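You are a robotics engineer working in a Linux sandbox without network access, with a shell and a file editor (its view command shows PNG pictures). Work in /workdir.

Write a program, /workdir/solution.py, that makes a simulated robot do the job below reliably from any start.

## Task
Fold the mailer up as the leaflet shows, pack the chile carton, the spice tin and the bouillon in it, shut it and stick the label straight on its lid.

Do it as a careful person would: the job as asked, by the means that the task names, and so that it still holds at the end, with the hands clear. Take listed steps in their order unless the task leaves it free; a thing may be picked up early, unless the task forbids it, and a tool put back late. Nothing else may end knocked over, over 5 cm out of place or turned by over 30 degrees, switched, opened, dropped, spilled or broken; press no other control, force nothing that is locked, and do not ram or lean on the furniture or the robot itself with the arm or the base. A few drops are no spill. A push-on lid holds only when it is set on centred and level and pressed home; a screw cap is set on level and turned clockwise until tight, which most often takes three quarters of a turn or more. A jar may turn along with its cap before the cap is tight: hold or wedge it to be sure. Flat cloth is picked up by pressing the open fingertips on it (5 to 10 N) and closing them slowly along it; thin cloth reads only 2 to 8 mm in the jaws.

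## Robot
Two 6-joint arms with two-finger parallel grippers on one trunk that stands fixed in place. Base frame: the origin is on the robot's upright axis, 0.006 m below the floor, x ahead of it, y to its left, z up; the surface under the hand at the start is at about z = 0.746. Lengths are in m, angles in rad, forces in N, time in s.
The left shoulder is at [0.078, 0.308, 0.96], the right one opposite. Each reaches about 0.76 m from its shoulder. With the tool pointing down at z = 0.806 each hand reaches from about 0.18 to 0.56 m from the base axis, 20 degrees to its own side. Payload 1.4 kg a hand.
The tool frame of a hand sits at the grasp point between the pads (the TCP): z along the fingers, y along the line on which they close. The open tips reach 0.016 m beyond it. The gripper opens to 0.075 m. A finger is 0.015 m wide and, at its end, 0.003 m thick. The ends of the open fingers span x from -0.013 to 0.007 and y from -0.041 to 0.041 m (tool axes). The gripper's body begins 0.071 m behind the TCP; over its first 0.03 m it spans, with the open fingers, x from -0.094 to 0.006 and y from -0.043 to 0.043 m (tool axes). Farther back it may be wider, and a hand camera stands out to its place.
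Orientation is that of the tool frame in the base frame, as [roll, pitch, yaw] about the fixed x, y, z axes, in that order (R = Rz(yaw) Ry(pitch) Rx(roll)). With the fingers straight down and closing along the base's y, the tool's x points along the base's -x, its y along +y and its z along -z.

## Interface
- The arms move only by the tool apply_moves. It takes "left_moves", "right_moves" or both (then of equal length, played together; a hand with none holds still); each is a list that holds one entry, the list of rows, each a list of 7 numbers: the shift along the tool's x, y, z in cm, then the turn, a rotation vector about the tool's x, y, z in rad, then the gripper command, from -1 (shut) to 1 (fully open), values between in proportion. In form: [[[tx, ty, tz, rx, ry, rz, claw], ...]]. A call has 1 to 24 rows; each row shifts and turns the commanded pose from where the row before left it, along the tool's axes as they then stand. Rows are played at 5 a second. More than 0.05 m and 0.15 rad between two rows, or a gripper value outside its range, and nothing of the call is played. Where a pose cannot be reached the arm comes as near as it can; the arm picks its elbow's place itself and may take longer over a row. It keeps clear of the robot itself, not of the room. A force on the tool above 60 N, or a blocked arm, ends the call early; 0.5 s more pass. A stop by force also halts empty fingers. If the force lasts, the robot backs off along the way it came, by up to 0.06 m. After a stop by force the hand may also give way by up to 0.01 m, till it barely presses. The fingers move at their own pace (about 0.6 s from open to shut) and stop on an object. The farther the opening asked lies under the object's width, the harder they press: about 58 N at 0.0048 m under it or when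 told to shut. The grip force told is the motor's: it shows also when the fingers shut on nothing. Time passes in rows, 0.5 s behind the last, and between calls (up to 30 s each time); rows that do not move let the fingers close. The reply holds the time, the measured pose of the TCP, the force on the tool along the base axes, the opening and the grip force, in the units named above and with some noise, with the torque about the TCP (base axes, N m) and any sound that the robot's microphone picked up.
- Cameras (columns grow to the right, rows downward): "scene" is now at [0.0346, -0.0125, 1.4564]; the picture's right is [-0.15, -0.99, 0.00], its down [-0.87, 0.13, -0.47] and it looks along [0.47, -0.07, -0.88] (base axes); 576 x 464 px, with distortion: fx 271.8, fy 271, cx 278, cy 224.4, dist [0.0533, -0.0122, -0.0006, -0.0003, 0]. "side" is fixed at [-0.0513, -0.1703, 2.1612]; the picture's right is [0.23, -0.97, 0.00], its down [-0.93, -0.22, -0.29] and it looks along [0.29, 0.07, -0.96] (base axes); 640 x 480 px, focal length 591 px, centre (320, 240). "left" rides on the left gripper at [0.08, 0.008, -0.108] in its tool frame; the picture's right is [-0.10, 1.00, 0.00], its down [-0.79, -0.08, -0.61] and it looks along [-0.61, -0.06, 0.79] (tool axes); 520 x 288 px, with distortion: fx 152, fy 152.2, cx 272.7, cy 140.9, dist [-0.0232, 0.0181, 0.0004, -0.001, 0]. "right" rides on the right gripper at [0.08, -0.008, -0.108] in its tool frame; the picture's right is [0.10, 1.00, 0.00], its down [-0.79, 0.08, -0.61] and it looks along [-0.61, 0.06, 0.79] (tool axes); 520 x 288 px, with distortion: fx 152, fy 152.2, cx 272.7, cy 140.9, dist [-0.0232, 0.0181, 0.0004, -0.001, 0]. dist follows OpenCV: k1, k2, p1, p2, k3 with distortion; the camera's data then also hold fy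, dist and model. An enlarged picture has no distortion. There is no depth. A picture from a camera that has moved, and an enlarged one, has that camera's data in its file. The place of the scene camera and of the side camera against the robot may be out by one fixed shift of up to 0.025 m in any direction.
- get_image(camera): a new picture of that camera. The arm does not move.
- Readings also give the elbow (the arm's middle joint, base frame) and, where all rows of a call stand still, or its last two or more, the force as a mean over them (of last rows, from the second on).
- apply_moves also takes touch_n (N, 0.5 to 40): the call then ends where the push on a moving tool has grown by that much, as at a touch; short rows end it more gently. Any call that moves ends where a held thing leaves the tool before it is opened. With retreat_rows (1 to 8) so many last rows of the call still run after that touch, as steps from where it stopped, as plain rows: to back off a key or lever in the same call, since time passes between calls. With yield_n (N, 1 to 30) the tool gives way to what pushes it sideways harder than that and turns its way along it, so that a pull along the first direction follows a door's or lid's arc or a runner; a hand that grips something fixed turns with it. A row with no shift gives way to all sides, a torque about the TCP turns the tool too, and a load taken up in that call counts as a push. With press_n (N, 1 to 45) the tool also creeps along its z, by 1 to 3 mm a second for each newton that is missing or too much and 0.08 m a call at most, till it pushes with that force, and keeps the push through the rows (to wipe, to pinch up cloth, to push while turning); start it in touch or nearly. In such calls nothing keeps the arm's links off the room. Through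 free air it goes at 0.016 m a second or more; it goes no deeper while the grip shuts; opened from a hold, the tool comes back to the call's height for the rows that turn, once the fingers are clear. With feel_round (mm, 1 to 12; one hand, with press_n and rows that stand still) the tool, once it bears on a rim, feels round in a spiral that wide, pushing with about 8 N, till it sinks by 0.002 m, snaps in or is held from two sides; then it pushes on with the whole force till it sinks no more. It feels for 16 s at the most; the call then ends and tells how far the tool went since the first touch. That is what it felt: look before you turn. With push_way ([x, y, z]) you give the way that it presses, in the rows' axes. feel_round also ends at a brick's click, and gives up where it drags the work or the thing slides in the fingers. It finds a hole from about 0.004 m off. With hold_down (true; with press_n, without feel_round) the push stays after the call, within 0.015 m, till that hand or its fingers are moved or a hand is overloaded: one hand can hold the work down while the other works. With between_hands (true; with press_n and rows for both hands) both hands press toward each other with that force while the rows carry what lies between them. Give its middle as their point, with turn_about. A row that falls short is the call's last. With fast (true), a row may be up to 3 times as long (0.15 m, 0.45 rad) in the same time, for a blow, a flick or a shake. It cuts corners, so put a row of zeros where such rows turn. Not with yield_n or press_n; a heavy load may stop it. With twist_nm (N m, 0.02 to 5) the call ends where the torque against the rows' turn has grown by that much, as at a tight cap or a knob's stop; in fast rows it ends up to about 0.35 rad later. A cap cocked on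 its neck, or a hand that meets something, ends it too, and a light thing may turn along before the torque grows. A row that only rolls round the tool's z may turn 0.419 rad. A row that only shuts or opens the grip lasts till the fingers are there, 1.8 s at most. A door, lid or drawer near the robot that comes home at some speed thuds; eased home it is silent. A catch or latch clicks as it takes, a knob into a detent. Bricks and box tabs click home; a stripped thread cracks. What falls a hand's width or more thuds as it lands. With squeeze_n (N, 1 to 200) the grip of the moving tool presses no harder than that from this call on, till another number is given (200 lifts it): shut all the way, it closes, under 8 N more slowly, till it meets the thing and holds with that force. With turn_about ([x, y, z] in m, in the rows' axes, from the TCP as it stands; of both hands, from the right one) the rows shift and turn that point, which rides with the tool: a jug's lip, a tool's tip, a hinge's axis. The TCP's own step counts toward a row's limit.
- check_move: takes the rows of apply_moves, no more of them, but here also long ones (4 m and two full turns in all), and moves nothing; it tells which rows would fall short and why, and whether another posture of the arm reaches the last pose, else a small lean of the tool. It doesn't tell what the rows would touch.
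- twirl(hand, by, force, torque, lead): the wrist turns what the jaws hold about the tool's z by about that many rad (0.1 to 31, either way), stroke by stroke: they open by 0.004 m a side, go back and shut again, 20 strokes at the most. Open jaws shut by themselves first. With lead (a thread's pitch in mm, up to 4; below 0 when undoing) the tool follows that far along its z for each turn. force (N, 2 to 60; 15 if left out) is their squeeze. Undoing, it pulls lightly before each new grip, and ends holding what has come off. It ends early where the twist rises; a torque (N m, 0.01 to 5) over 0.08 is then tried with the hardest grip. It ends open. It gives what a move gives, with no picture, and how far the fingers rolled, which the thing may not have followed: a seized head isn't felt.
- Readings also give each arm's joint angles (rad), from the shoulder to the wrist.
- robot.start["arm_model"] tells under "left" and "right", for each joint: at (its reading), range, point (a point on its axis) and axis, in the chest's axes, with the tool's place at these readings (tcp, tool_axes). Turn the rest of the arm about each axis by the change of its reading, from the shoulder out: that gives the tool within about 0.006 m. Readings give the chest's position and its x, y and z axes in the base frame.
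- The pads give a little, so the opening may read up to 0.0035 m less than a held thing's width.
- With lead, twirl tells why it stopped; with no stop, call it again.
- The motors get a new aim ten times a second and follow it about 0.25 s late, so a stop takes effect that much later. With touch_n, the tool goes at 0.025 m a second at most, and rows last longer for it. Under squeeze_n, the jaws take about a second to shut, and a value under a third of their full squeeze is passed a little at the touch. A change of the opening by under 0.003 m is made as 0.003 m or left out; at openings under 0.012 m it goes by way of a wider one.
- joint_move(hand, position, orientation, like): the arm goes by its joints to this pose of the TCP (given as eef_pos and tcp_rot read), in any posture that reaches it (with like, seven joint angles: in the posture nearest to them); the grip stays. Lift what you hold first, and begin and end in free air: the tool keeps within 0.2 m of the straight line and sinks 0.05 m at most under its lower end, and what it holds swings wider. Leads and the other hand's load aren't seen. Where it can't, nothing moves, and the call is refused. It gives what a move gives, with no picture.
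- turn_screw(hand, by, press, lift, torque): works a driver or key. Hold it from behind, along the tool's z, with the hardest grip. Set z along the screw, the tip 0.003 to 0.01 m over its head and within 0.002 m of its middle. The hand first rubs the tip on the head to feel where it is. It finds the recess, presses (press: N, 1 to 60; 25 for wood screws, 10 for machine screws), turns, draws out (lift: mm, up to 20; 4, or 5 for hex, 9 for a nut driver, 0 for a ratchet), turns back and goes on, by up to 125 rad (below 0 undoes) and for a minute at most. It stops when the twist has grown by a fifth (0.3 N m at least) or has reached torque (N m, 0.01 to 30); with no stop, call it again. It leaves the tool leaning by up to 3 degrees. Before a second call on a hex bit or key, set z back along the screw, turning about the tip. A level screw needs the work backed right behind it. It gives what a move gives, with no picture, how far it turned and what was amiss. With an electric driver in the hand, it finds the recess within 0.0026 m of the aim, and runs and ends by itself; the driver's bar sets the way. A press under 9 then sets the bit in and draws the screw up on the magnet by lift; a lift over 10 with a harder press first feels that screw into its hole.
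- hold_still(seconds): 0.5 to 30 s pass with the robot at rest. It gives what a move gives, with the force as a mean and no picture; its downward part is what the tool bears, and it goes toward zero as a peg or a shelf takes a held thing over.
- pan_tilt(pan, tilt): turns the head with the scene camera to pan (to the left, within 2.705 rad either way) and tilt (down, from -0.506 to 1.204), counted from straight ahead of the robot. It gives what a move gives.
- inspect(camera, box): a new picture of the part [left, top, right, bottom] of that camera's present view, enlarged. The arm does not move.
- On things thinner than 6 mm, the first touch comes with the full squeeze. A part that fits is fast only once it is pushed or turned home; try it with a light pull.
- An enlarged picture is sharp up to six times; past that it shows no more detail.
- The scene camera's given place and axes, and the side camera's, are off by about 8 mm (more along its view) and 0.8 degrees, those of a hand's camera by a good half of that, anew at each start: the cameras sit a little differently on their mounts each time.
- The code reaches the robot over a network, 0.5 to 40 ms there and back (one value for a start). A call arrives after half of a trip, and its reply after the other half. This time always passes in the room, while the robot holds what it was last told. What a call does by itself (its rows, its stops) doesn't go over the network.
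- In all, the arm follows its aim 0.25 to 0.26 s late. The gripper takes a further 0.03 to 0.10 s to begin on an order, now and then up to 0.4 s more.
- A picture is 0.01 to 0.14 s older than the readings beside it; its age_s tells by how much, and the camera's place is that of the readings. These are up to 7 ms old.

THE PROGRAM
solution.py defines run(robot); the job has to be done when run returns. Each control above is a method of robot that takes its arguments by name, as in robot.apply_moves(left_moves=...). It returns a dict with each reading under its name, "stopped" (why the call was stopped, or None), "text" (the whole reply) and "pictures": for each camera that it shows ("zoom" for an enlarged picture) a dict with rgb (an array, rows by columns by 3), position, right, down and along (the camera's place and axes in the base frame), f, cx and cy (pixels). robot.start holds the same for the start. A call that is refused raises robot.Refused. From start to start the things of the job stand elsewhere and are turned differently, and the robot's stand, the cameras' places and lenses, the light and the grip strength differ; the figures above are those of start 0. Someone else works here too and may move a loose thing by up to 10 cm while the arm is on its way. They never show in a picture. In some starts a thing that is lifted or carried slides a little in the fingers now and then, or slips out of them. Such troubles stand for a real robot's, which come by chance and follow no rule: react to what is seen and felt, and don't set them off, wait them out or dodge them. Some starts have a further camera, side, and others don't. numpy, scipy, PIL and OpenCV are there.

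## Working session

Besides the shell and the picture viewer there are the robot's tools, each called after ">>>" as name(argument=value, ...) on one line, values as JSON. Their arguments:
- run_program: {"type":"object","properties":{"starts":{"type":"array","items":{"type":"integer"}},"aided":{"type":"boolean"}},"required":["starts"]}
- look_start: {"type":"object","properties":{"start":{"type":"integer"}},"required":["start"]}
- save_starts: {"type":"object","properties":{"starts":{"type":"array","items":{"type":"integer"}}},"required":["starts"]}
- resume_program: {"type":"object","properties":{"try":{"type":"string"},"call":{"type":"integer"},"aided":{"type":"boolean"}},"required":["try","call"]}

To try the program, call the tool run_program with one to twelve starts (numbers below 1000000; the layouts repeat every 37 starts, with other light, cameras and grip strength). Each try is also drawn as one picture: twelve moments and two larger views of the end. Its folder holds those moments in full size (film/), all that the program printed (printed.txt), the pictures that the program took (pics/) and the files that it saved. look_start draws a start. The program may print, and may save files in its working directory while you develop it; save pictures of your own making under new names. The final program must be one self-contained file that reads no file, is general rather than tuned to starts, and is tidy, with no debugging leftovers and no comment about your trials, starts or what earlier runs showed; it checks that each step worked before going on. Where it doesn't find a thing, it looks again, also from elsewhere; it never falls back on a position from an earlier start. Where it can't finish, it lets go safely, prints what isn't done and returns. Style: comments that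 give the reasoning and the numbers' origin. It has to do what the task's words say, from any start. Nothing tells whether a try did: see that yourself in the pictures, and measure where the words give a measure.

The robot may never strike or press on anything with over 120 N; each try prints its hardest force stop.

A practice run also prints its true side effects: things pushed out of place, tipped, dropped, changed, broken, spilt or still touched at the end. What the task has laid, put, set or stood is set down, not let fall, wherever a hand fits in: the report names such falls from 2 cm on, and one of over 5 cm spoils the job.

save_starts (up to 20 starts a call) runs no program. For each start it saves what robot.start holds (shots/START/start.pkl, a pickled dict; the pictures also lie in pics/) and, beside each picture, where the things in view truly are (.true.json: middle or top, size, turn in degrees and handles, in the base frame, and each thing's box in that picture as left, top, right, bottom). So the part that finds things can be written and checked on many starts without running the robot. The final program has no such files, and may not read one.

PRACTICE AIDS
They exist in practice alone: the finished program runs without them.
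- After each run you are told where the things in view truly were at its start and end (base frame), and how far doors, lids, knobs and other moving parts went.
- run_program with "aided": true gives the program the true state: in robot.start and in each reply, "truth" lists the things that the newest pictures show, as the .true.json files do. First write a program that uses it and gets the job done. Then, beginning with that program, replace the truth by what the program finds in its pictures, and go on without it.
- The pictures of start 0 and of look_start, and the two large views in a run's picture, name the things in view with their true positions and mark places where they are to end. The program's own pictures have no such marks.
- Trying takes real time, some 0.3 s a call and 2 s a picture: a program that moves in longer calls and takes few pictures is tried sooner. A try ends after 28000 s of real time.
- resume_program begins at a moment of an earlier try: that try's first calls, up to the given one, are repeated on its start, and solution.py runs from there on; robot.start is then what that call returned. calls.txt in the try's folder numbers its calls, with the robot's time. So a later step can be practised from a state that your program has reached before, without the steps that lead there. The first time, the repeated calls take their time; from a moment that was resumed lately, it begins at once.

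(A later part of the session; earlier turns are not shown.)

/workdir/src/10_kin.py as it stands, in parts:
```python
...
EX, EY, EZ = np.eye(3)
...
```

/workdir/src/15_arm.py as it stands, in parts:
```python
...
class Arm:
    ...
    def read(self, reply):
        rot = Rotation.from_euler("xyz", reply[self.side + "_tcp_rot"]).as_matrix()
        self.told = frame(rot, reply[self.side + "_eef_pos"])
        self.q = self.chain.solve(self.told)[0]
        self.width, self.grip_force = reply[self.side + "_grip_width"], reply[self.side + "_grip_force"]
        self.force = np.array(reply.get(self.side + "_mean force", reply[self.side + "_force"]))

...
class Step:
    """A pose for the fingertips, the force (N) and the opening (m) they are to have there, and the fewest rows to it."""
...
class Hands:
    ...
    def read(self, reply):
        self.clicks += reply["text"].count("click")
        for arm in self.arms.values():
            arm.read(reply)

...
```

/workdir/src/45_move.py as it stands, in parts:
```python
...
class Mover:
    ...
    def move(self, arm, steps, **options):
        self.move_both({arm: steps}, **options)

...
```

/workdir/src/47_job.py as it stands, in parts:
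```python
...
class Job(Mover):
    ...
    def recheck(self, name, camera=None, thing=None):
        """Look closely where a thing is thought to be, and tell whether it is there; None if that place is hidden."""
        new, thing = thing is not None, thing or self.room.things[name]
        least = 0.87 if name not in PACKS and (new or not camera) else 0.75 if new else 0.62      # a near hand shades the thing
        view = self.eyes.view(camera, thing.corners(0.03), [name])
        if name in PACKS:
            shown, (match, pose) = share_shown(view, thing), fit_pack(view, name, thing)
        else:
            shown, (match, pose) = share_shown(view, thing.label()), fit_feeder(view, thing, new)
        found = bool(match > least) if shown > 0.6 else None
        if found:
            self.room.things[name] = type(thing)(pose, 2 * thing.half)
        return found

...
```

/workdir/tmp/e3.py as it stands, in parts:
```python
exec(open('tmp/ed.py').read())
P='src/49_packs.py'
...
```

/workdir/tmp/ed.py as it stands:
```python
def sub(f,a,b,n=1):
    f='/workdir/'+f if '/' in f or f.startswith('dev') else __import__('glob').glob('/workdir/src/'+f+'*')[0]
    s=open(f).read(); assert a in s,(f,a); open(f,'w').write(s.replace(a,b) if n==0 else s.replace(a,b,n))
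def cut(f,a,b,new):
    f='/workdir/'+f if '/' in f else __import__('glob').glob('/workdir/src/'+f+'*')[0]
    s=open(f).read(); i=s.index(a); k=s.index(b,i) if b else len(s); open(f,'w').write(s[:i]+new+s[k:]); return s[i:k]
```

```bash
cd /workdir && python3 - <<'E'
exec(open('tmp/ed.py').read())
sub('47',"found = bool(match > least) if shown > 0.6 else None","found = bool(match > least) if shown > 0.6 or shown > 0.3 and match > 0.93 else None")
E
cat src/49_place.py; sed -n 1,75p src/50_fold.py; awk '$1>=160 && $1<=178 || /^!! 17/' runs/087_start70/log.txt | cut -c1-140
```

```text
# ----------------------------------------------------- making room for the work

PANEL_MARKS = {name: np.vstack([PANEL_DOTS[name][::2], *(np.linspace(a, b, int(np.linalg.norm(b - a) / 0.02) + 1, endpoint=False)
                                                         for a, b in zip(panel[3], np.roll(panel[3], 1, axis=0)))])
               for name, panel in PANELS.items()}
# Where fingers come down beside the blank to raise a wall.
LANDINGS = {"front wall": grid_mm((20, 50, 80), (-150,)), "back wall": grid_mm((-180, -215, -250), (175, 205, 235)),
            "left outer wall": grid_mm((-265,), (-20, 10, 40)), "right outer wall": grid_mm((265,), (-20, 10, 40))}
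# Where a hand that folds the ears passes higher than a pack, but lower than the feeder's top.
EAR_ROOM = grid_mm((-180, 180), (0, 60, 120, 170))


def footprint(mailer):
    return np.vstack([carry(mailer.folded()[name], marks) for name, marks in PANEL_MARKS.items()]) * (1, 1, 0)


def work_area(mailer):
    """The table that has to be bare, in the mailer's frame."""
    return np.vstack([footprint(mailer), *(spots for name, spots in LANDINGS.items() if mailer.angles[name] < 70)])


def gap_to(thing, points):
    """From a thing to the nearest of some points on the table."""
    return min(thing.distance(points + up * EZ).min() for up in (5 * MM, 0.07))


def awkwardness(job, pose, area):
    """Both arms can do all their folds with the lid pointing away from the robot and the floor about 0.41 m ahead.
    The feeder and the leaflet must stay where they are; a pack in the way only costs time."""
    x, y, yaw = place_of(pose)
    total = ((x - 0.412) / 0.022) ** 2 + (min(x - 0.375, 0) / 0.008) ** 2 + (y / 0.075) ** 2 + (wrap(yaw / DEG + 88, 360) / 6) ** 2
    for name, thing in job.room.things.items():
        gap = gap_to(thing, carry(pose, area if name in PACKS or job.mailer.angles["right back ear"] > 70 else np.vstack([area, EAR_ROOM])))
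        total += 0.8 * (gap < 0.025) if name in PACKS else np.interp(gap, (-0.05, 0.012, 0.03, 0.09), (500, 10, 2, 0))
    return total


def choose_work_place(job, area):
    return min((on_table(x, y, yaw * DEG, job.mailer.pose[2, 3]) for x in np.arange(0.38, 0.435, 0.01)
                for y in np.arange(-0.15, 0.25, 0.015) for yaw in (-94, -88, -82, -76)), key=lambda pose: awkwardness(job, pose, area))


def clear_paths(job):
    """Ways to the work place, the clearest first."""
    def cost(path):
        points = np.vstack([carry(pose, marks) for pose in path[1:]])
        # The table ends about 0.15 m from the robot's axis, and card that hangs far over catches on its edge.
        return (len(path) + 2 * shortfall(points[:, 0], 110)
                + sum(shortfall(thing.distance(points), 20) * (0.05 if name in PACKS else 3) for name, thing in job.room.things.items()))

    marks = footprint(job.mailer) + 5 * MM * EZ
    return sorted((slide_path(job.mailer.pose, job.work_place, bulge) for bulge in grid_mm(*[(-100, -50, 0, 50, 100)] * 2)[:, :2]), key=cost)


def grips_along(job, path):
    """The grips, one after the other, that would bring the blank to the end of a path if no pack were in the way; or none."""
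    grips = []
    while len(path) > 1 and (grip := slide_grip(job, path, ignored=PACKS)):
        grips, path = grips + [grip], path[len(grip[job.left]) - 1:]
    return grips * (len(path) == 1)


def finger_marks(grips):
    """Where the fingers are lower than a pack in some grips of the blank."""
    steps, low = [edge.step(-6, 0) for grip in grips for edges in grip.values() for edge in edges], HAND_POINTS[:, 2] > -0.03
    return [carry(step.pose, (HAND_POINTS + step.opening * HAND_SPREAD)[low]) for step in steps]


def on_front_wall(mailer, arm, x, lean, radius=40, angle=None):
    """The pose of a hand that has the front wall between its fingers."""
    wall = mailer.pose @ mailer.folded(angle and {"front wall": angle})["front wall"]
    rot = turn(EZ, arm.sign * lean * DEG) @ pointing(EY, arm.sign * EX)
    return wall @ frame(rot, np.array([arm.sign * x, -66.5 - radius, 0]) * MM)


def drag(job, path):
    """Once the front wall is up, it is the mailer's handle."""
    def dragging(arm):
        def make(x, lean):
            def at(pose, radius=38):
                return on_front_wall(Mailer(pose, job.mailer.angles), arm, x, lean, radius)

            return [Step(at(path[0], 85), opening=0.03), Step(at(path[0])), *(Step(at(pose), opening=0) for pose in path[::-2][::-1]),
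                    Step(at(path[-1]), opening=0.03, rows=5), Step(at(path[-1], 85))]

        return Manoeuvre(arm, make, {"front wall": 50}, x=(15, 0, 60), lean=(15, 0, 38))

    manoeuvre = job.easiest(dragging(arm) for arm in (job.left, job.right))[1]
    arm, (above, on, *steps) = manoeuvre.arm, manoeuvre.steps()
    job.reach(arm, above)
    job.look_if_still()
    job.move(arm, [on], rest=0)
    job.grip(arm, 35)
    lag = (arm.pose - arm.goal)[:3, 3] * (1, 1, 0)
    *steps, last, opened, off = moved(steps, lag)
    job.move(arm, [*steps, last], pace=0.012)
    job.bear_on({arm: last}, {arm: np.eye(3)[:2]}, {})
    job.move(arm, [Step(arm.goal, opening=opened.opening, rows=5), off])
    arm.holding, job.mailer.pose = False, path[-1]


def making_room(job):
    """See where the things are now, bring the mailer to a good place, and move the packs out of the way."""
    def bring():
        flat, paths = job.mailer.angles["front wall"] < 60, clear_paths(job)
        path, grips = next(((path, grips) for path in paths[:15] if flat and (grips := grips_along(job, path))), (paths[0], []))
        clear(np.vstack([*(carry(pose, footprint(job.mailer)) for pose in path[1:]), carry(job.work_place, area), *finger_marks(grips[:1])]))
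        if flat:
            slide_blank(job, slide_grip(job, path))
        else:
            drag(job, path)

    def is_placed():
        return (np.linalg.norm(place_of(inverse(job.work_place) @ job.mailer.pose) * (1, 1, 0.2)) < 0.016     # as near as the hands can bring it
                or awkwardness(job, job.mailer.pose, area) < awkwardness(job, job.work_place, area) + 1.7)

    def clear(points):
        def is_clear(name):
            job.update(name)
            return gap_to(job.room.things[name], points) > 0.008

        for name in PACKS:
            if name in job.room.things and gap_to(job.room.things[name], points) < 0.008:
                insist(job, f"move the {name} out of the way", lambda: is_clear(name), lambda: set_aside(job, name, points), tries=5)

    for name in sorted(job.room.things.keys() - {"leaflet"}):
        job.update(name)
    area = work_area(job.mailer)
    job.work_place = choose_work_place(job, area)
    insist(job, "bring the mailer within reach", is_placed, bring, tries=8)
    clear(carry(job.mailer.pose, area))


# ------------------------------------------------------- folding up the tray

# A crease springs back to about 0.58 of the angle at which it was held for some seconds. So each is folded to
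# about 150 degrees to rest at 90. The steps below give mm and degrees in the mailer's frame, and forces in N.

class Fold(Manoeuvre):
    """A manoeuvre that is to leave some creases at these angles; the first of them at no less than `least`."""

    def __init__(self, arm, make, touch, leaves, least, play=Job.move, **free):
        super().__init__(arm, make, touch, **free)
        self.leaves, self.least, self.play, self.crease = leaves, least, play, next(iter(leaves))
        self.tries = 0
        self.secure = lambda: True      # what else has to hold


def swaying(**leans):
    """Settings for a hand's lean at the start of a manoeuvre and at its end."""
    return leans | {"last_" + name: value for name, value in leans.items()}


def swayed(arm, leans, share):
    share = np.clip(share, 0, 1)
    return leaning(arm, *((1 - share) * leans[name] + share * leans["last_" + name] for name in ("out", "back", "spin")))


def pressing(x, y, force, height=0):
    """A way to hold the mailer: pressed on the table, where that is clear of the other hand's steps."""
    def hold(job, arm, beside):
        def make(x, y, out, back, spin):
            above, near, on = (job.mailer.hand((x, y, height + z), leaning(arm, out, back, spin)) for z in (30, 10, 3))
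            return [Step(above, opening=0), Step(near, rows=2), Step(on, rows=3), Step(on, counter - force * EZ)]

        # The table's friction alone takes only about 9 N, so the hold also pulls against half of the other hand's push.
        pushes = np.array([NO_PUSH] + [step.push for step in beside if step.push is not None])
        counter = (pushes.max(0) + pushes.min(0)) * (-0.5, -0.5, 0)
        touch = dict.fromkeys(PANELS, 15) if height else {}
        *steps, last = job.steps_for(Manoeuvre(arm, make, touch, x=x, y=y, out=(30, 0, 42), back=(15, -15, 35), spin=(0, -90, 130)), beside)
        job.reach(arm, steps[0])
        job.move(arm, steps[1:], rest=0)
        if arm.pose[2, 3] > arm.goal[2, 3] + 0.012:
            raise Trouble("something is in the holding hand's way")
        # The robot calls a press that needs too great a lead "blocked" and lets off: then press less.
        for less in (0, 5, 10):
            if not job.hands.move({arm: Step(last.pose, last.push + less * EZ, rows=4)}):
                break

    return hold


def fold_in_turn(job, hold, *folds):
    """Make some folds with one hand while the other holds the mailer."""
    mailer, arm = job.mailer, folds[0].arm

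    def left_to_do():
        return [fold for fold in folds if mailer.angles[fold.crease] < fold.least or not fold.secure()]

    def attempt():
        making_room(job)
        todo, before, steps = left_to_do(), dict(mailer.angles), []
        for fold in todo:
            steps += job.steps_for(fold)
            mailer.angles |= fold.leaves
        mailer.angles = before
        job.steadying = job.other(arm)
        hold(job, job.steadying, steps)
        job.look_if_still()
        for fold in todo:
            first, *steps = job.steps_for(fold)
            job.reach(arm, first)
            fold.tries += 1
            fold.play(job, arm, steps)
            mailer.angles |= fold.leaves
            job.park(arm)
            if fold is not todo[-1]:
                job.look(fold.leaves)
161 insist r230,-12,74 e0,0,-2 f0,0,-1 |
164 recheck bouillon None True 0.99 err 1,-1,1/0
165 recheck chile carton None True 0.98 err -1,0,1/0
166 recheck label feeder None True 1.00 err 0,1,0/0
167 recheck spice tin None None 0.95
168 recheck spice tin right None 0.96
169 recheck spice tin left True 0.90 err 3,0,0/1
171 hold r0,27,3 e-1,-3,3 f0,0,2 |
!! 172 hold stopped in row 10 (right hand): the arm was blocked (hand on something outside); the commanded pose is now the measured one
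174 hold r-3,21,6 e-1,1,0 f0,1,1 | MAI376,242,747/-76/0
175 hold r0,27,3 e-2,-14,-10 f0,0,24 |
178 go l-40,-114,1 e-4,-5,1 f1,-2,12 |
```

View /workdir/runs/087_start70/film.png

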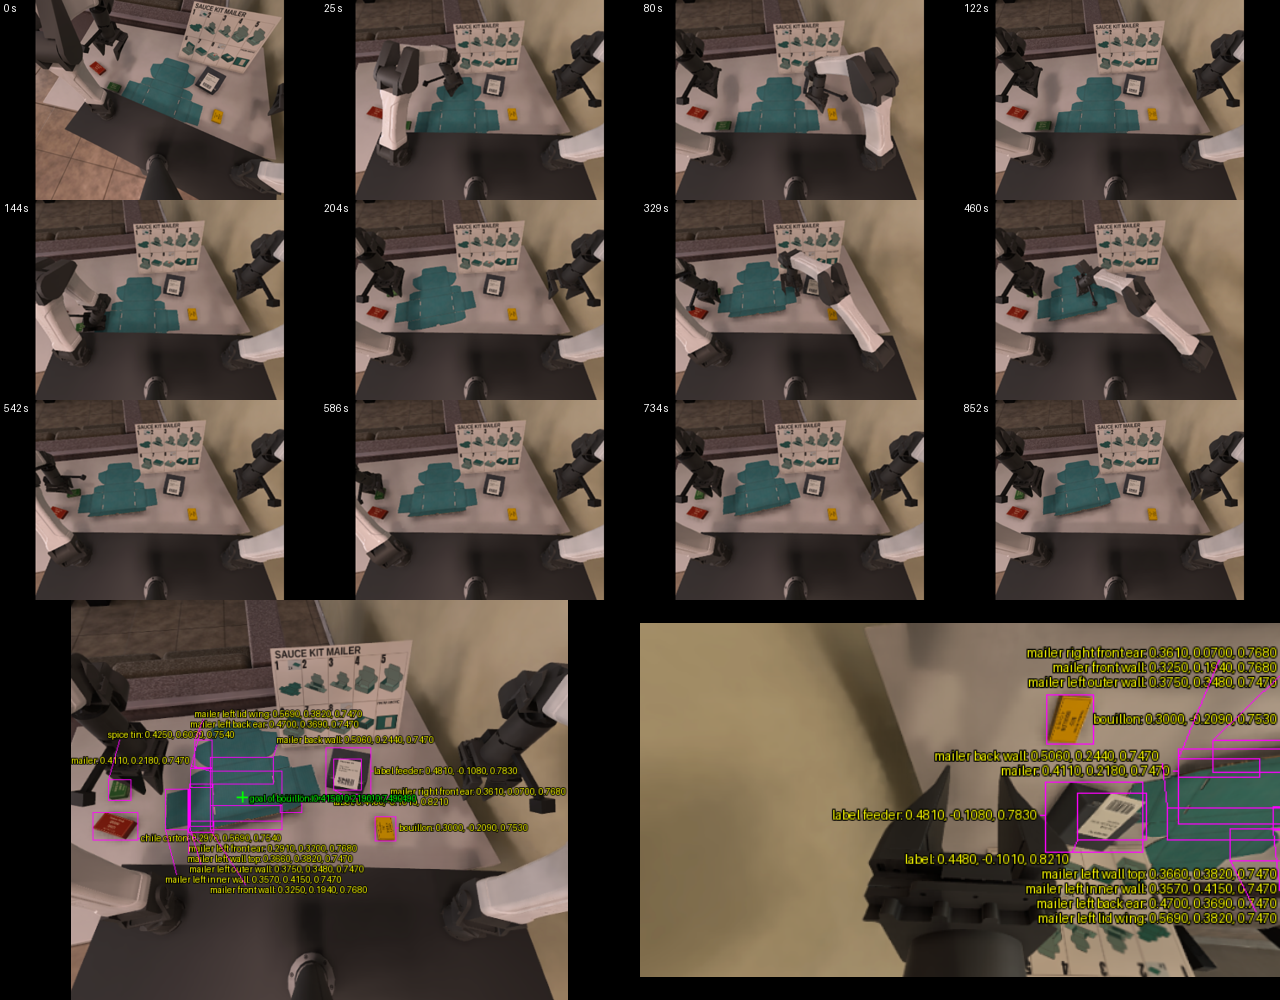

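```bash
cd /workdir && grep -h "^place" runs/085_start33/log.txt runs/084_start33/log.txt | tr '\n' ';'; echo; awk '$1>=175 && $1<=200 || /^!! 1[89]/' runs/087_start70/log.txt | grep -v recheck | cut -c1-140; echo; sed -n 75,200p src/50_fold.py
```

```text
place 38,24,-76;place 39,24,-94;place 41,13,-88;place 41,10,-88;place 43,24,-76;place 42,24,-76;place 39,24,-94;place 41,13,-88;place 41,12,-88;
175 hold r0,27,3 e-2,-14,-10 f0,0,24 |
178 go l-40,-114,1 e-4,-5,1 f1,-2,12 |
179 go l-40,-111,1 e-4,-6,1 f1,-7,11 w37.0/2 |
180 go l-40,-111,1 e-4,-6,1 f-1,-6,9 w37.0/3 |
181 go l-40,-111,1 e-4,-6,1 f-2,-5,2 |
182 go l-40,-111,1 e-1,3,2 f-2,-4,1 | MAI377,241,747/-76/0
183 go l-40,-111,4 e-2,3,1 f0,-2,-4 | F1.3
184 go l-40,-111,5 e-2,2,1 f1,-3,-4 | F2.7
185 go l-40,-114,0 e-3,-2,2 f0,-2,10 | F1.3
186 go l-40,-110,0 e-4,-4,3 f0,-8,10 w37.0/3 |
187 go l-40,-110,0 e-4,-4,3 f-1,-9,13 w37.0/3 |
188 go l-40,-110,0 e-4,-4,3 f-1,-8,11 w37.0/3 |
189 go l-40,-110,0 e-2,4,3 f-2,-6,4 w37.0/2 | MAI378,241,747/-76/0
190 push_along l-40,-110,5 e-2,2,2 f1,-3,0 w37.0/2 |
191 push_along l-40,-108,16 e-2,1,0 f0,-6,-5 w37.0/3 | F10
192 push_along l-40,-100,30 e-3,-1,0 f-1,-6,-5 w37.0/3 | MAI379,241,747/-77/0 F23
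197 play l-40,-82,82 e0,-1,2 f-1,0,-2 | MAI402,241,747/-80/0 F34 Rfe-1.5
199 insist r2,30,33 e5,2,-8 f0,-1,-1 | MAI398,241,747/-80/0

                job.look(fold.leaves)
            if fold in left_to_do():
                break

    insist(job, "fold the " + " and the ".join(dict.fromkeys(fold.crease for fold in folds)), lambda: not left_to_do(), attempt,
           [name for fold in folds for name in fold.leaves], tries=5 + len(folds))


def prise(job, arm, edge, lift, tries):
    """The tip is blunt and cannot wedge under flat card. So it lifts the edge by friction, by `lift` mm, and eases off:
    the crease's own friction then keeps the edge a good mm off the table, which is enough for the tip.
    Tells how far the table and the edge were felt to be from where they were expected."""
    def go(*steps, rest=0):
        job.move(arm, moved(steps, felt), rest=rest)
        return (arm.pose - arm.goal)[:3, 3]

    def slide_in(rise, inward_force, upward_force):
        """The table's friction may hold the tip short of the edge: then it bears down less and less."""
        floor = arm.pose[2, 3]
        for ease in (0, 1.5, 3, 4.5, 6):
            lag = go(edge.step(0, rise, (inward_force, upward_force + ease)), rest=1)
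            if lag @ inward > -0.5 * MM or arm.pose[2, 3] > floor + 2 * MM:
                break

    felt, inward, rise = np.zeros(3), job.mailer.way(edge.inward), -1
    felt += (go(edge.step(-3 - tries, 8), edge.step(-2 - tries, -2, (0, -1)), rest=2) - 2 * MM) * EZ
    slide_in(rise, 3.5, 0)
    top = arm.pose[2, 3] + lift * MM
    while rise < lift + 8 and (short := (top - arm.pose[2, 3]) / MM) > 0.5:      # the joints stick, so go by the readings
        rise += max(short, 1.2)
        lag = go(edge.step(0, rise, (3.5, 0), rows=2))
    felt += np.clip(lag @ inward - 2 * MM, -4 * MM, 2 * MM) * inward
    go(edge.step(0, rise, rows=8), edge.step(-4.5, rise, rows=4), edge.step(-3.5, -2, (0, -1)))
    slide_in(-2, 5, -1)
    return felt


def push_along(job, arm, steps):
    """Work against a spring of uncertain force. Where the hand falls short it pushes harder from then on,
    by the 0.2 N a mm with which the arms give way."""
    more = 0
    for step in steps:
        for _ in range(3):
            job.move(arm, [Step(step.pose, step.push + more * unit(step.push), rows=step.rows)])
            short = (step.pose - arm.pose)[:3, 3] @ unit(step.push) / MM
            if short < 2.5:
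                break
            more += 0.2 * min(short, 6)
        if short < -13:      # nothing takes up the push
            raise Trouble("the finger has slipped off")


def front_wall_lift(job, arm):
    def edge_at(x):
        return Edge(job.mailer, (arm.sign * x, -129.4), EY, arm.sign * EX, fork=38, ramp=9)

    def make(x, ramp, lean):
        def behind(angle, force, radius=None):
            # As the wall rises the tip also draws toward the crease, and so works its way under.
            run, rise = polar(radius or np.interp(angle, (0, 10, 60), (62, 61, 50)), angle)
            return edge_at(x).step(63 - run, rise, polar(force, np.interp(angle, (0, 25, 60, 150), (-5, 32, 25, -60))),
                                   np.interp(angle, (60, 100), (ramp, 10)), np.interp(angle, (25, 100), (0, lean)),
                                   folds={"front wall": angle})

        now = job.mailer.angles["front wall"]
        first = edge_at(x).step(-6, 30) if now < 5 else moved([behind(max(now - 20, 0), 0, 75)], 0.02 * EZ)[0]
        # A crease that has been folded before resists fully only from where that ended.
        pushes = [behind(angle, np.interp(angle, (now, now / 0.58), (0, 5.8)) if now > 5 else 5.8)
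                  for angle in (0, 10, 25, 40, 55, 70, 90, 110, 128) if angle > now - 25]
        # Past 145 degrees the ears would buckle.
        return [first, *pushes, *behind(144, 5.8).held(15), behind(115, 3), behind(90, 0), behind(70, 0), behind(66, 0, 85)]

    def play(job, arm, steps):
        if job.mailer.angles["front wall"] < 5:
            steps = moved(steps, prise(job, arm, edge_at(fold.settings["x"]), (3.4, 2.7, 2)[fold.tries % 3], fold.tries))
            push_along(job, arm, steps[:3])
            del steps[:3]
        job.move(arm, steps)

    fold = Fold(arm, make, {"front wall": 40}, {"front wall": 83, "left front ear": -5, "right front ear": -5}, 72, play,
                x=(26, 24, 40), ramp=(22, 12, 24), lean=(25, 0, 35))
    return fold


def by_front_wall(job, arm, beside, upright=87, force=15):
    """A way to hold the mailer once its front wall is up. This also sets that wall almost upright:
    if it leant inward at all, the side walls would catch on it."""
    def make(x, lean):
        above, on = (on_front_wall(job.mailer, arm, x, lean, radius) for radius in (85, 36))
        return [Step(above, opening=0.03), Step(on), Step(on_front_wall(job.mailer, arm, x, lean, 36, upright), -force * EZ, 0.003)]

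    above, on, down = job.steps_for(Manoeuvre(arm, make, {"front wall": 50, "lid": 0}, x=(25, 0, 65), lean=(20, 0, 38)), beside)
    job.reach(arm, above)
    job.move(arm, [on], rest=0)
    job.grip(arm, 35)
    job.move(arm, [Step(shifted(down.pose, (arm.pose - on.pose)[:3, 3]), down.push, rows=3)])
    job.mailer.angles["front wall"] = max(job.mailer.angles["front wall"], 88)


def tipped(pose, degrees):
    """A pose of the blank with its left side raised about its right edge; below 0, the other way round."""
    edge = np.sign(degrees) * 0.2 * EX
    return pose @ frame(pos=edge) @ frame(turn(EY, degrees * DEG)) @ frame(pos=-edge)


def blank_tipping(job, place):
    """Lift the blank's left side by its front wall, draw it to a place and set it down."""
    mailer = job.mailer

    def make(x, lean):
        def at(pose, **more):
            return on_front_wall(Mailer(pose, mailer.angles), job.right, x, lean, **more)

        return [Step(at(mailer.pose, radius=85), opening=0.04), Step(at(mailer.pose), rows=3),
                Step(at(tipped(mailer.pose, 13)), opening=0, rows=5), Step(at(tipped(place, 13))),
                Step(at(place, angle=80), rows=6), Step(at(place, angle=80), opening=0.04, rows=3), Step(at(place, radius=85, angle=80))]

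    return Manoeuvre(job.right, make, {"front wall": 40}, x=(30, 25, 60), lean=(15, 0, 35))


def on_lower_finger(mailer, y, ahead, back=14, load=0, out=0, slope=0):
    """The open left hand with the lid on its lower finger, at some angle of the back wall. That finger's inner face is level:
    the loose blank would slide off a finger's back."""
    folds = {"back wall": back, "lid": 10 * load}
    lid = mailer.folded(folds)["lid"]
    at = carry(lid, np.array([-70 - ahead / 4, y, -2]) * MM) / MM - (*polar(out, ahead), 0)
```

```bash
cd /workdir && for d in runs/087_start* runs/085_start33 runs/084_start33; do echo -n "${d#runs/}: "; awk '/^\[front_wall/{exit} / hold /' $d/log.txt | awk '{print $3,$4,$5}' | tr '\n' ';' | cut -c1-260; echo; done; awk '$1>=228 && $1<=300' runs/087_start70/log.txt | grep -v recheck | cut -c1-110 | head -20; sed -n 1,94p src/15_arm.py
```

```text
087_start25: r0,28,3 e-2,-2,2 f4,-5,1;r0,28,3 e4,-10,-17 f1,0,27;travel | Rbe1.3;r0,10,3 e-1,-1,2 f1,-1,2;r0,10,3 e6,-5,-8 f2,-2,25;travel | MAI418,157,746/-90/8;r0,10,3 e-2,-3,8 f2,-2,4;r0,10,3 e5,-7,-9 f3,-2,24;travel | Rw1.3;r151,0,3 e1,-4,1 f1,0,3;r151,0,3 e10,-9,-13 f

087_start35: l5,28,3 e4,1,5 f-1,-2,2;l5,28,3 e-2,-11,-12 f-1,-1,27;r0,10,3 e-4,0,4 f0,-1,4;r0,10,3 e2,-6,-6 f2,-2,25;r152,0,3 e-1,-2,0 f0,0,2;r152,0,3 e0,-5,-8 f2,-2,31;l-24,-11,3 e1,1,3 f-1,-1,2;l-24,-11,3 e-1,-3,-6 f-4,-3,24;r0,-2,3 e-1,-1,1 f1,-2,3;r0,-2,3 e1,-4,-4 f3,-

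087_start38: l0,22,3 e2,-2,3 f-1,-3,2;l0,22,3 e-1,-8,-9 f-3,-1,30;r0,10,3 e-2,1,6 f1,0,4;r0,10,3 e2,-7,-8 f2,0,24;travel | Rw1.0;r152,0,3 e1,-2,1 f1,-1,3;r152,0,3 e3,-10,-9 f3,-2,31;l-45,-12,3 e3,1,3 f-1,-1,4;l-45,-12,3 e0,-5,-2 f-3,-1,24;r0,0,3 e-1,0,2 f0,0,3;r0,0,3 e1,-8

087_start39: r-10,25,3 e-3,-1,2 f1,-2,1;r-10,25,3 e3,-9,-14 f2,-2,29;r-10,25,3 e-4,3,6 f2,-2,2;r-10,25,3 e3,-7,-14 f1,1,27;travel | MAI409,97,744/-92/8;r0,10,3 e-1,1,7 f1,-2,4;r0,10,3 e7,-4,-8 f3,-2,24;r152,0,3 e1,-4,1 f1,-2,4;r152,0,3 e8,-11,-10 f3,-4,32;l-48,-12,3 e-1,-5

087_start4: l2,28,3 e-1,-1,1 f-1,-3,2;l2,28,3 e-5,-9,-14 f0,0,28;travel | MAI409,-45,745/-92/7;r0,10,3 e-4,0,4 f1,-1,4;r0,10,3 e3,-5,-8 f2,-3,26;r151,0,3 e-2,-3,0 f1,-1,4;r151,0,3 e2,-9,-8 f2,-2,30;l-54,-14,3 e1,-1,3 f0,0,3;l-54,-14,3 e-2,-8,-5 f-1,0,23;r0,0,3 e-3,0,2 f0,

087_start43: r-2,24,3 e-4,-2,2 f2,-5,1;r-2,24,3 e-2,-7,-11 f-1,2,28;r0,10,3 e-3,-1,5 f1,0,4;r0,10,3 e2,-8,-9 f0,-2,23;r151,0,3 e-2,-3,1 f2,-1,3;r151,0,3 e3,-10,-11 f1,-1,30;l-21,-11,3 e0,-2,2 f-1,-2,5;l-21,-11,3 e-5,-9,-7 f-4,-3,26;r0,0,3 e-4,-5,2 f0,0,2;r0,0,3 e-1,-11,-7 

087_start50: l1,10,3 e1,-6,1 f0,-2,3;l1,10,3 e-3,-11,-9 f-4,-1,30;r0,10,3 e-2,0,4 f1,-1,5;r0,10,3 e3,-7,-9 f-1,-1,23;r152,0,3 e-1,-2,0 f0,0,3;r152,0,3 e3,-9,-11 f1,0,29;l0,-7,3 e3,2,2 f-2,0,3;l0,-7,3 e-2,-2,-6 f-4,-2,24;r-12,0,3 e-1,-2,1 f0,0,3;r-12,0,3 e1,-9,-7 f1,1,21;

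087_start54: r-1,28,3 e-6,0,6 f1,-2,1;r-1,28,3 e-2,-12,-14 f0,1,28;r0,10,3 e-3,-3,6 f2,-2,5;r0,10,3 e4,-8,-8 f2,-2,24;r152,0,3 e-1,-5,1 f1,-1,2;r152,0,3 e4,-13,-11 f2,-2,30;l0,-7,3 e-1,1,2 f0,-1,5;l0,-7,3 e-3,-2,-4 f-3,-2,25;r0,0,3 e-3,-2,2 f1,0,3;r0,0,3 e0,-9,-6 f4,-1,23;

087_start62: r0,28,3 e-7,3,12 f-1,0,1;r0,28,3 e2,-8,-17 f-1,3,26;r0,28,3 e-4,-3,3 f3,-3,0;r0,28,3 e1,-11,-17 f0,3,27;r0,10,3 e-2,-1,8 f3,-1,3;r0,10,3 e6,-6,-11 f4,-2,25;r150,0,3 e1,-4,2 f2,-2,4;r150,0,3 e9,-11,-12 f5,-3,33;l-21,-12,3 e3,-2,2 f-2,-2,8;l-21,-12,3 e2,-9,-5 f-

087_start63: r0,28,3 e-1,0,2 f2,-3,1;r0,28,3 e2,-7,-12 f0,1,28;r0,10,3 e1,0,5 f4,-1,5;r0,10,3 e6,-8,-10 f3,-2,25;travel | Rw1.1;r152,0,3 e1,-5,1 f1,-2,3;r152,0,3 e6,-13,-10 f1,-3,31;l-24,-11,3 e-3,-2,2 f-5,-5,12;l-24,-11,3 e-9,-8,-5 f-8,-5,31;l0,-7,3 e1,-4,2 f-5,-3,9;l0,-7

087_start68: r-9,25,3 e-1,-1,3 f1,-4,1;r-9,25,3 e5,-8,-13 f3,-2,29;r0,10,3 e0,-1,6 f1,-1,3;r0,10,3 e9,-5,-9 f3,-4,25;travel | Rw1.0;r151,0,3 e1,-3,1 f1,-1,2;r151,0,3 e8,-8,-9 f4,-3,32;l-35,-6,3 e0,0,3 f-2,-1,5;l-35,-6,3 e-1,-8,-6 f-2,-1,23;l-24,-9,3 e-1,-3,2 f-1,-1,4;l-24,

087_start70: r0,27,3 e-1,-3,3 f0,0,2;hold stopped in;r-3,21,6 e-1,1,0 f0,1,1;r0,27,3 e-2,-14,-10 f0,0,24;r0,28,3 e-2,-4,3 f2,-3,1;hold stopped in;r-3,20,5 e0,0,0 f1,0,0;r0,28,3 e1,-16,-13 f1,-1,24;r0,26,3 e-1,-4,3 f4,-5,3;hold stopped in;r-3,20,5 e-1,0,1 f-1,1,1;r0,26,3 e-

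085_start33: r0,28,3 e-2,-3,2 f4,-4,3;hold stopped in;r-3,22,4 e-1,0,1 f1,1,1;r0,28,3 e0,-13,-11 f-1,0,19;r0,28,3 e-2,-3,1 f4,-6,2;hold stopped in;r-3,21,4 e-1,0,1 f0,1,0;r0,28,3 e0,-14,-11 f0,0,24;r0,28,3 e-2,-1,5 f0,-2,2;hold stopped in;r-1,22,4 e0,0,1 f0,2,0;r0,28,3 e1,

084_start33: r-20,25,3 e-2,-2,2 f2,-3,1;hold stopped in;r-27,18,4 e0,0,1 f1,-1,0;hold stopped in;r-27,14,5 e2,2,0 f0,-1,1;r-20,25,3 e-5,-18,-11 f1,0,20;r0,28,3 e-2,-4,4 f3,-5,2;hold stopped in;r-6,20,6 e-1,0,0 f-1,0,0;hold stopped in;r-6,15,6 e1,2,1 f0,1,1;r0,28,3 e-5,-18,

230 hold r0,28,3 e-2,-4,3 f2,-3,1 | MAI382,241,747/-76/0
233 hold r-3,20,5 e0,0,0 f1,0,0 | MAI378,239,747/-76/0
234 hold r0,28,3 e1,-16,-13 f1,-1,24 | MAI378,238,747/-76/0
236 look 0.98 -1.8,0.7/-0.0
242 play l-40,-83,82 e0,1,2 f-1,0,-1 | MAI390,235,747/-81/0 F44
244 insist r0,32,33 e3,3,-7 f0,0,-1 | MAI391,238,747/-81/0
258 slide_blank l-223,-12,11 e1,-3,-1 f0,0,1 r204,-12,11 e0,1,0 f0,0,1 |
262 slide_blank l-223,-12,2 e0,0,2 f0,0,7 r203,-12,2 e1,2,1 f0,1,8 |
263 slide_blank l-218,-12,11 e5,2,0 f-4,1,-2 w33.9/2 r199,-12,11 e0,3,0 f3,2,-1 w71.7/2 | MAI395,236,747/-80/0
264 slide_blank l-220,-41,11 e5,-3,0 f-4,2,-1 w33.9/2 r195,-6,11 e-1,3,2 f6,-3,0 w72.0/2 | MAI381,238,747/-75/
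265 slide_blank l-232,-42,44 e-1,0,-2 f0,0,0 r207,-5,44 e-1,0,-4 f0,0,-1 | MAI379,238,747/-75/0 Lo0.4 Ro0.1 Rt
266 insist l-230,-12,74 e-2,2,-1 f0,0,-1 |
268 insist r211,-12,74 e0,-1,-11 f0,0,0 |
274 hold r0,26,3 e-1,-4,3 f4,-5,3 | MAI380,241,747/-76/0
277 hold r-3,20,5 e-1,0,1 f-1,1,1 | MAI377,240,747/-76/0
278 hold r0,26,3 e-1,-16,-10 f-1,1,22 |
286 play l-40,-83,83 e0,1,1 f-1,0,-1 | MAI389,235,747/-82/0
288 insist r2,28,33 e5,6,-10 f1,0,-2 | MAI389,236,747/-82/0
# Every hand pose below is that of the middle of the fingers' end, in the tool's axes.
TIP = frame(pos=(1 * MM, 0, 16 * MM))

# A moving joint trails its command by about this much (rad), which is its friction over its stiffness.
FRICTION_LAG = np.array([4, 21, 12, 11, 13, 11]) * MM
STIFFNESS = np.array([80, 80, 80, 10, 10, 10])       # N m a rad, from the force readings when pressing on the table

# Expected size of each error of an arm: a shift and a turn of each of its six links (a joint's zero is the
# turn about its axis), joint zeros, play, sag per N m of gravity, and the shift and turn of the camera's mount.
ERROR_SIZES = np.concatenate([np.tile([0.0015] * 3 + [0.008] * 3, 6), [0.015, 0.015, 0.02, 0.04, 0.04, 0.04],
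                              [0.003] * 6, [1e-6, 0.0015, 0.0015, 0.008, 0.008, 1e-6], [0.004] * 3 + [0.008] * 3])
MOUNT_ERROR = slice(54, 60)
NO_LOAD = np.zeros((0, 3))


class Arm:
    """What is known of one arm: its errors, its last reading and the command it holds."""

    def __init__(self, side, start):
        self.side = side
        self.sign = 1 if side == "right" else -1        # its side along the mailer's x
        self.chain = Chain(start["arm_model"][side], np.array(start["chest position"]))
        self.set_errors(np.zeros(len(ERROR_SIZES)))
        self.lag = FRICTION_LAG.copy()
        self.way = np.zeros(6)      # which way each joint was last driven, -1 to 1
        self.trim = np.zeros(6)     # what the readings asked to be added to the command in this posture
        self.push = np.zeros(3)     # the force (N) that the fingertips are to exert
        self.claw = 1.0
        self.holding = False
        self.load = NO_LOAD         # points on what it carries, in the hand's frame
        self.mount = None           # its camera's told pose in the hand's frame
        self.read(start)
        self.adopt()

    def read(self, reply):
        rot = Rotation.from_euler("xyz", reply[self.side + "_tcp_rot"]).as_matrix()
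        self.told = frame(rot, reply[self.side + "_eef_pos"])
        self.q = self.chain.solve(self.told)[0]
        self.width, self.grip_force = reply[self.side + "_grip_width"], reply[self.side + "_grip_force"]
        self.force = np.array(reply.get(self.side + "_mean force", reply[self.side + "_force"]))

    def adopt(self):
        """Take the measured pose as the commanded one, as the robot does after a stop."""
        self.command, self.aim, self.goal = self.told, self.q, self.pose
        self.way, self.trim, self.push = np.zeros(6), np.zeros(6), np.zeros(3)

    def set_errors(self, errors):
        self.errors = errors
        self.offsets = errors[36:42] + np.sum(errors[:36].reshape(6, 6)[:, 3:] * self.chain.axes, axis=1)
        self.bends = [frame(pos=point) @ small_pose(v) @ frame(pos=-point)
                      for point, v in zip(self.chain.points, errors[:36].reshape(6, 6))]

    def weight_torques(self, q):
        """Gravity's torque at each joint, from rough link masses (kg); the calibration scales it."""
        tool, points, axes = self.chain.links(q)
        places = np.array([points[0], (points[1] + points[2]) / 2, (points[2] + points[3]) / 2, points[4],
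                           carry(tool, self.chain.wrist), carry(tool, [-0.04, 0, -0.08])])
        masses = np.triu(np.tile([0, 1.4, 1.0, 0.45, 0.35, 0.7], (6, 1)))
        levers = masses @ places - masses.sum(1)[:, None] * points
        return 9.81 * (axes[:, 1] * levers[:, 0] - axes[:, 0] * levers[:, 1])

    def true_pose(self, q, way=0, torques=None):
        """Where the fingertips truly are at these joint readings."""
        zeros, play, sag = self.errors[36:54].reshape(3, 6)
        angles = q + zeros + play * way + sag * (self.weight_torques(q) if torques is None else torques)
        pose = np.eye(4)
        for bend, point, axis, angle in zip(self.bends, self.chain.points, self.chain.axes, angles - self.chain.zero):
            rot = turn(axis, angle)
            pose = pose @ bend @ frame(rot, point - rot @ point)
        return pose @ self.chain.tool @ TIP

    @property
    def pose(self):
        return self.true_pose(self.q, self.way)

    def angles_for(self, pose, way=0):
        """The joint readings at which the fingertips are truly at this pose, and their margin to the limits."""
        nominal = pose @ inverse(TIP)
        for _ in range(3):
            q = self.chain.solve(nominal)[0]
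            nominal = pose @ inverse(self.true_pose(q, way)) @ self.chain.pose(q)
        return self.chain.solve(nominal)

    def roughly(self, pose):
        """As angles_for, but quicker and to a degree or so: for planning."""
        q, margin = self.chain.solve(pose @ inverse(TIP))
        return q - self.offsets, margin

    def lead_for(self, q, push):
        """How far each joint's command has to lead for the fingertips to exert a force."""
        tool, points, axes = self.chain.links(q)
        return np.cross(axes, (tool @ TIP)[:3, 3] - points) @ push / STIFFNESS

    def row_to(self, q):
```

```bash
cd /workdir && python3 - <<'E'
exec(open('tmp/ed.py').read())
sub('50',"if not job.hands.move({arm: Step(last.pose, last.push + less * EZ, rows=4)}):","if not job.hands.move({arm: Step(arm.goal, last.push + less * EZ, rows=4)}):")
E
sed -n 1,204p src/65_label.py; sed -n '/^\[shutting/,$p' runs/087_start63/log.txt | grep -v "^[0-9]* look" | cut -c1-120 | head -64
```

```text
# ----------------------------------------------------------------- the label

LABEL_PLACE = (20, 1)       # its middle on the lid (mm), from the leaflet's view from above
LID_TOP = 65


def lid_frame(mailer):
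    """The mailer's frame as the shut lid has it: the back wall may lean a little."""
    return mailer.pose @ mailer.folded()["lid"] @ inverse(mailer.folded({"back wall": 90, "lid": 90})["lid"])


def label_transfer(job, arm, camera):
    """Take the label by its overhang, peel it off, set its far edge on the lid, and swing the rest down about that.
    The hand comes from the label's front, or slanting from a side; `camera` tells on which side its camera is."""
    label = job.room.things["label feeder"].pose @ LABEL_ON_FEEDER

    def make(slant, bend, low, aside=0):
        def taking(share, opening, under=0, back=0):
            """Near the robot the hand cannot come level: then the lower finger bends the overhang up to meet the other.
            That finger may be some mm `under` the label's edge, and drawn `back`."""
            run, rise = polar(36, share * bend)
            edge = frame(turn(EX, -bend * DEG), np.array([0, -14 - run, rise]) * MM)
            return Step(label @ edge @ frame(pos=(0, -back * MM, opening / 2 - under * MM)) @ grip, None, opening, 3)

        def laying(pitch, chord, up=0):
            run, rise = polar(86, chord)
            tip = np.array([LABEL_PLACE[0] + aside, LABEL_PLACE[1] + 54 - run, LID_TOP + rise + up]) * MM
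            return Step(lid @ frame(turn(EX, -pitch * DEG), tip) @ frame(pos=-0.013 * EY) @ grip, rows=4)

        lid = lid_frame(job.mailer)
        grip = frame(turn(EZ, slant * DEG) @ pointing(EY, camera * EX), np.array([slant / 6, 13 - abs(slant) / 18, 0]) * MM)
        opened = laying(low, 7).pose @ inverse(grip) @ frame(pos=0.008 * EZ) @ grip
        under = np.interp(bend, (50, 75), (9, 6))
        return [taking(0, 0.056, under, 28), taking(0, 0.056, under, bend / 12), taking(0.5, 0.045), taking(0.9, 0.025), taking(1, 0),
                Step(shifted(taking(1, 0).pose, 0.11 * EZ), rows=12),
                laying(62, 70, 25), laying(62, 70), laying((62 + low) / 2, 50), laying(low, 28), laying(low, 7),
                Step(opened, opening=0.018, rows=3), Step(shifted(opened, job.mailer.way((0, -0.045, 0.01))), rows=5)]

    return Manoeuvre(arm, make, {"label feeder": 0, "lid": 10}, slant=(0, *sorted((-25 * camera, 80 * camera))), bend=(20, 10, 75), low=(32, 28, 62))


def label_pin(job, arm):
    """Hold the laid label down, or it would come off with the finger that its glue has touched."""
    def make(x, out, back, spin):
        above, on = (Mailer(lid_frame(job.mailer)).hand((LABEL_PLACE[0] + arm.sign * x, LABEL_PLACE[1] + 36, LID_TOP + z),
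                                                        leaning(arm, out, back, spin)) for z in (25, 1))
        return [Step(above, opening=0), Step(on, rows=4), Step(on, -9 * EZ, rows=3)]

    return Manoeuvre(arm, make, {"lid": 30}, x=(10, 0, 25), out=(40, 10, 65), back=(0, -20, 20), spin=(40, -60, 130))


def label_dabbing(job, arm):
    """Press the label on all along with both fingertips."""
    def make(back):
        steps = []
        for y in np.linspace(43, -43, 7):
            above, on = (Mailer(lid_frame(job.mailer)).hand((LABEL_PLACE[0], LABEL_PLACE[1] + y, LID_TOP + z), leaning(arm, 0, back)) for z in (9, 0))
            steps += [Step(above, rows=2), Step(on, rows=2), *Step(on, -10 * EZ, rows=3).held(0.8), Step(above, NO_PUSH, rows=3)]
        return [Step(shifted(steps[0].pose, 0.03 * EZ), opening=0.036), *steps]

    return Manoeuvre(arm, make, {"lid": 30}, back=(3, 0, 20))


def turn_box(job, pose):
    """Turn the shut box to a pose, between fingers at two opposite corners."""
    mailer, paths = job.mailer, {}
    for arm in (job.left, job.right):
        end = -arm.sign * np.sign(place_of(inverse(mailer.pose) @ pose)[2])
        above, near, on = job.steps_for(stop_finger(job, arm, end, arm.sign * 65))
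        job.reach(arm, above)
        turned = [blend(mailer.pose, pose, share) @ inverse(mailer.pose) for share in np.linspace(0, 1, 6)]
        paths[arm] = [near, *(Step(change @ on.pose, rows=3) for change in turned), Step(turned[-1] @ near.pose, rows=3)]
    job.look_if_still()
    job.move_both(paths)
    mailer.pose = pose


def plan_transfer(job):
    """The easiest transfer. If the wrist cannot roll far enough between feeder and lid, the box is first turned to suit."""
    things, feeder, pose, plans = job.room.things, job.room.things["label feeder"], job.mailer.pose, []
    things["label feeder"] = Block(feeder.pose, FEEDER_SIZE)        # for this plan the label is no obstacle
    for angle in (0, 18, -18, 32):
        if all(plan[0] > 5 + abs(angle) / 6 for plan in plans):
            job.mailer.pose = pose @ on_table(0, 0, angle * DEG)
            strain, transfer = job.easiest(label_transfer(job, arm, camera) for arm in (job.right, job.left) for camera in (1, -1))
            plans.append((strain + abs(angle) / 6, angle, job.mailer.pose, transfer))
    things["label feeder"], job.mailer.pose = feeder, pose
    _, angle, pose, transfer = min(plans, key=lambda plan: plan[0])
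    if angle:
        turn_box(job, pose)
        job.withdraw(job.left, job.right)
        job.look()
    return transfer


def shove_feeder(job, x, distance):
    """With the shut fingers x mm from its middle, push the feeder so far backward, or forward if that is below 0."""
    def pushing(arm):
        def make(out, back, spin):
            return [Step(feeder.pose @ frame(leaning(arm, out, back, spin), np.array([x, -np.sign(distance) * y, z]) * MM), opening=0, rows=3)
                    for y, z in ((72, 80), (72, 24), (66, 24))]

        return Manoeuvre(arm, make, {"label feeder": 8}, out=(0, -40, 40), back=(0, -30, 30), spin=(0, -120, 120))

    feeder = job.room.things["label feeder"]
    manoeuvre, shift = job.easiest(pushing(arm) for arm in (job.left, job.right))[1], distance * feeder.pose[:3, 1]
    arm, (above, near, on) = manoeuvre.arm, manoeuvre.steps()
    job.reach(arm, above)
    job.move(arm, [near, on], rest=0)
    push_along(job, arm, [Step(shifted(on.pose, share * shift), 2 * unit(shift), rows=2) for share in np.linspace(0.25, 1, 4)])
    feeder.pose = shifted(feeder.pose, shift)
    job.move(arm, [Step(shifted(step.pose, shift), NO_PUSH, rows=3) for step in (near, above)])


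def free_the_label(job):
    """The hand needs 53 mm between the label and the robot: if there are fewer, push the feeder back. Then gives where it stood."""
    def gaps():
        job.find("label feeder")
        return PLATE.distance(carry(job.room.things["label feeder"].label().pose, LABEL_CORNERS[::2]))

    if gaps().min() > 0.053:
        return []
    home = job.room.things["label feeder"].pose
    insist(job, "push the feeder back", lambda: gaps().min() > 0.06, lambda: shove_feeder(job, (-50, 50)[gaps().argmin()], 0.025), tries=7)
    return [home]


def return_feeder(job, home):
    def way_home():
        job.find("label feeder")
        return (inverse(job.room.things["label feeder"].pose) @ home)[1, 3]

    insist(job, "push the feeder to its place", lambda: way_home() > -0.02, lambda: shove_feeder(job, 0, way_home() + 0.01))


def take_label(job):
    job.park(job.left, job.right)
    transfer = plan_transfer(job)
    arm, steps = transfer.arm, transfer.steps()
    job.travel(arm, steps[0].pose, steps[0].opening, rest=2)
    job.hands.settle(arm)
    if job.has_moved("label feeder", arm):
        raise Trouble("the feeder has moved")
    job.move(arm, steps[1:2])
    job.move(arm, steps[2:4])
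    job.move(arm, steps[4:5], rest=5, squeeze_n=20)
    # The hand has not quite the label's middle, and its joints' friction will keep it some 3 mm outward over the lid.
    transfer.settings["aside"] = (arm.pose - arm.goal)[:3, 3] @ job.room.things["label feeder"].pose[:3, 0] / MM - 3 * arm.sign
    job.move(arm, steps[5:6])
    return transfer


def lay_label(job, transfer):
    arm, other = transfer.arm, job.other(transfer.arm)
    job.reach(arm, transfer.steps()[6])
    if job.recheck("label feeder"):
        print("The label has stayed on the feeder.")
        return
    job.look()
    steps = transfer.steps()
    job.move(arm, steps[6:7])
    job.hands.settle(arm)
    job.move(arm, steps[7:11])
    above, *pinning = job.steps_for(label_pin(job, other), steps[10:])
    job.reach(other, above)
    job.steadying = other
    job.move(other, pinning)
    job.move(arm, steps[11:12])
    job.move(arm, steps[12:])
    job.park(arm)


def label_offset(job):
    """How far (m, m, rad) the label on the lid is from its place; None if there is none."""
    place = lid_frame(job.mailer) @ frame(pos=np.array([*LABEL_PLACE, LID_TOP]) * MM)
    lid = carry(lid_frame(job.mailer), grid_mm((-88, 88), (-60, 63), (LID_TOP,)))
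    view = job.eyes.view(points=around(lid, 0.02))
    view.open *= view.paint([(lid, 1)])
    match, label = fit_shape(view, 1 - view.coloured("mailer"), place, LABEL_CORNERS)
    return place_of(inverse(place) @ label) if match > 0.7 else None


def labelling(job):
    def attempt():
        nonlocal transfer
        if not transfer:        # after trouble on the way, the label is still in the hand
            homes.extend(free_the_label(job))
            transfer = take_label(job)
        lay_label(job, transfer)
        transfer = None

    transfer, homes = None, []
    job.hiding.append(grid_mm((-60, 75), (-58, 58), (LID_TOP,)))
    insist(job, "lay the label on the lid", lambda: label_offset(job) is not None, attempt, tries=5)
    dabbing = job.easiest(label_dabbing(job, arm) for arm in (job.left, job.right))[1]
    insist(job, "press the label on", lambda: dabbing.performed, lambda: job.perform(dabbing), ["lid"])
    keep_shut(job)
    if homes:
        return_feeder(job, homes[0])
    offset = label_offset(job)
    if offset is None or np.linalg.norm(offset[:2]) > 0.015 or abs(offset[2]) > 8 * DEG:
        raise Trouble("the label does not sit straight in its place")
```

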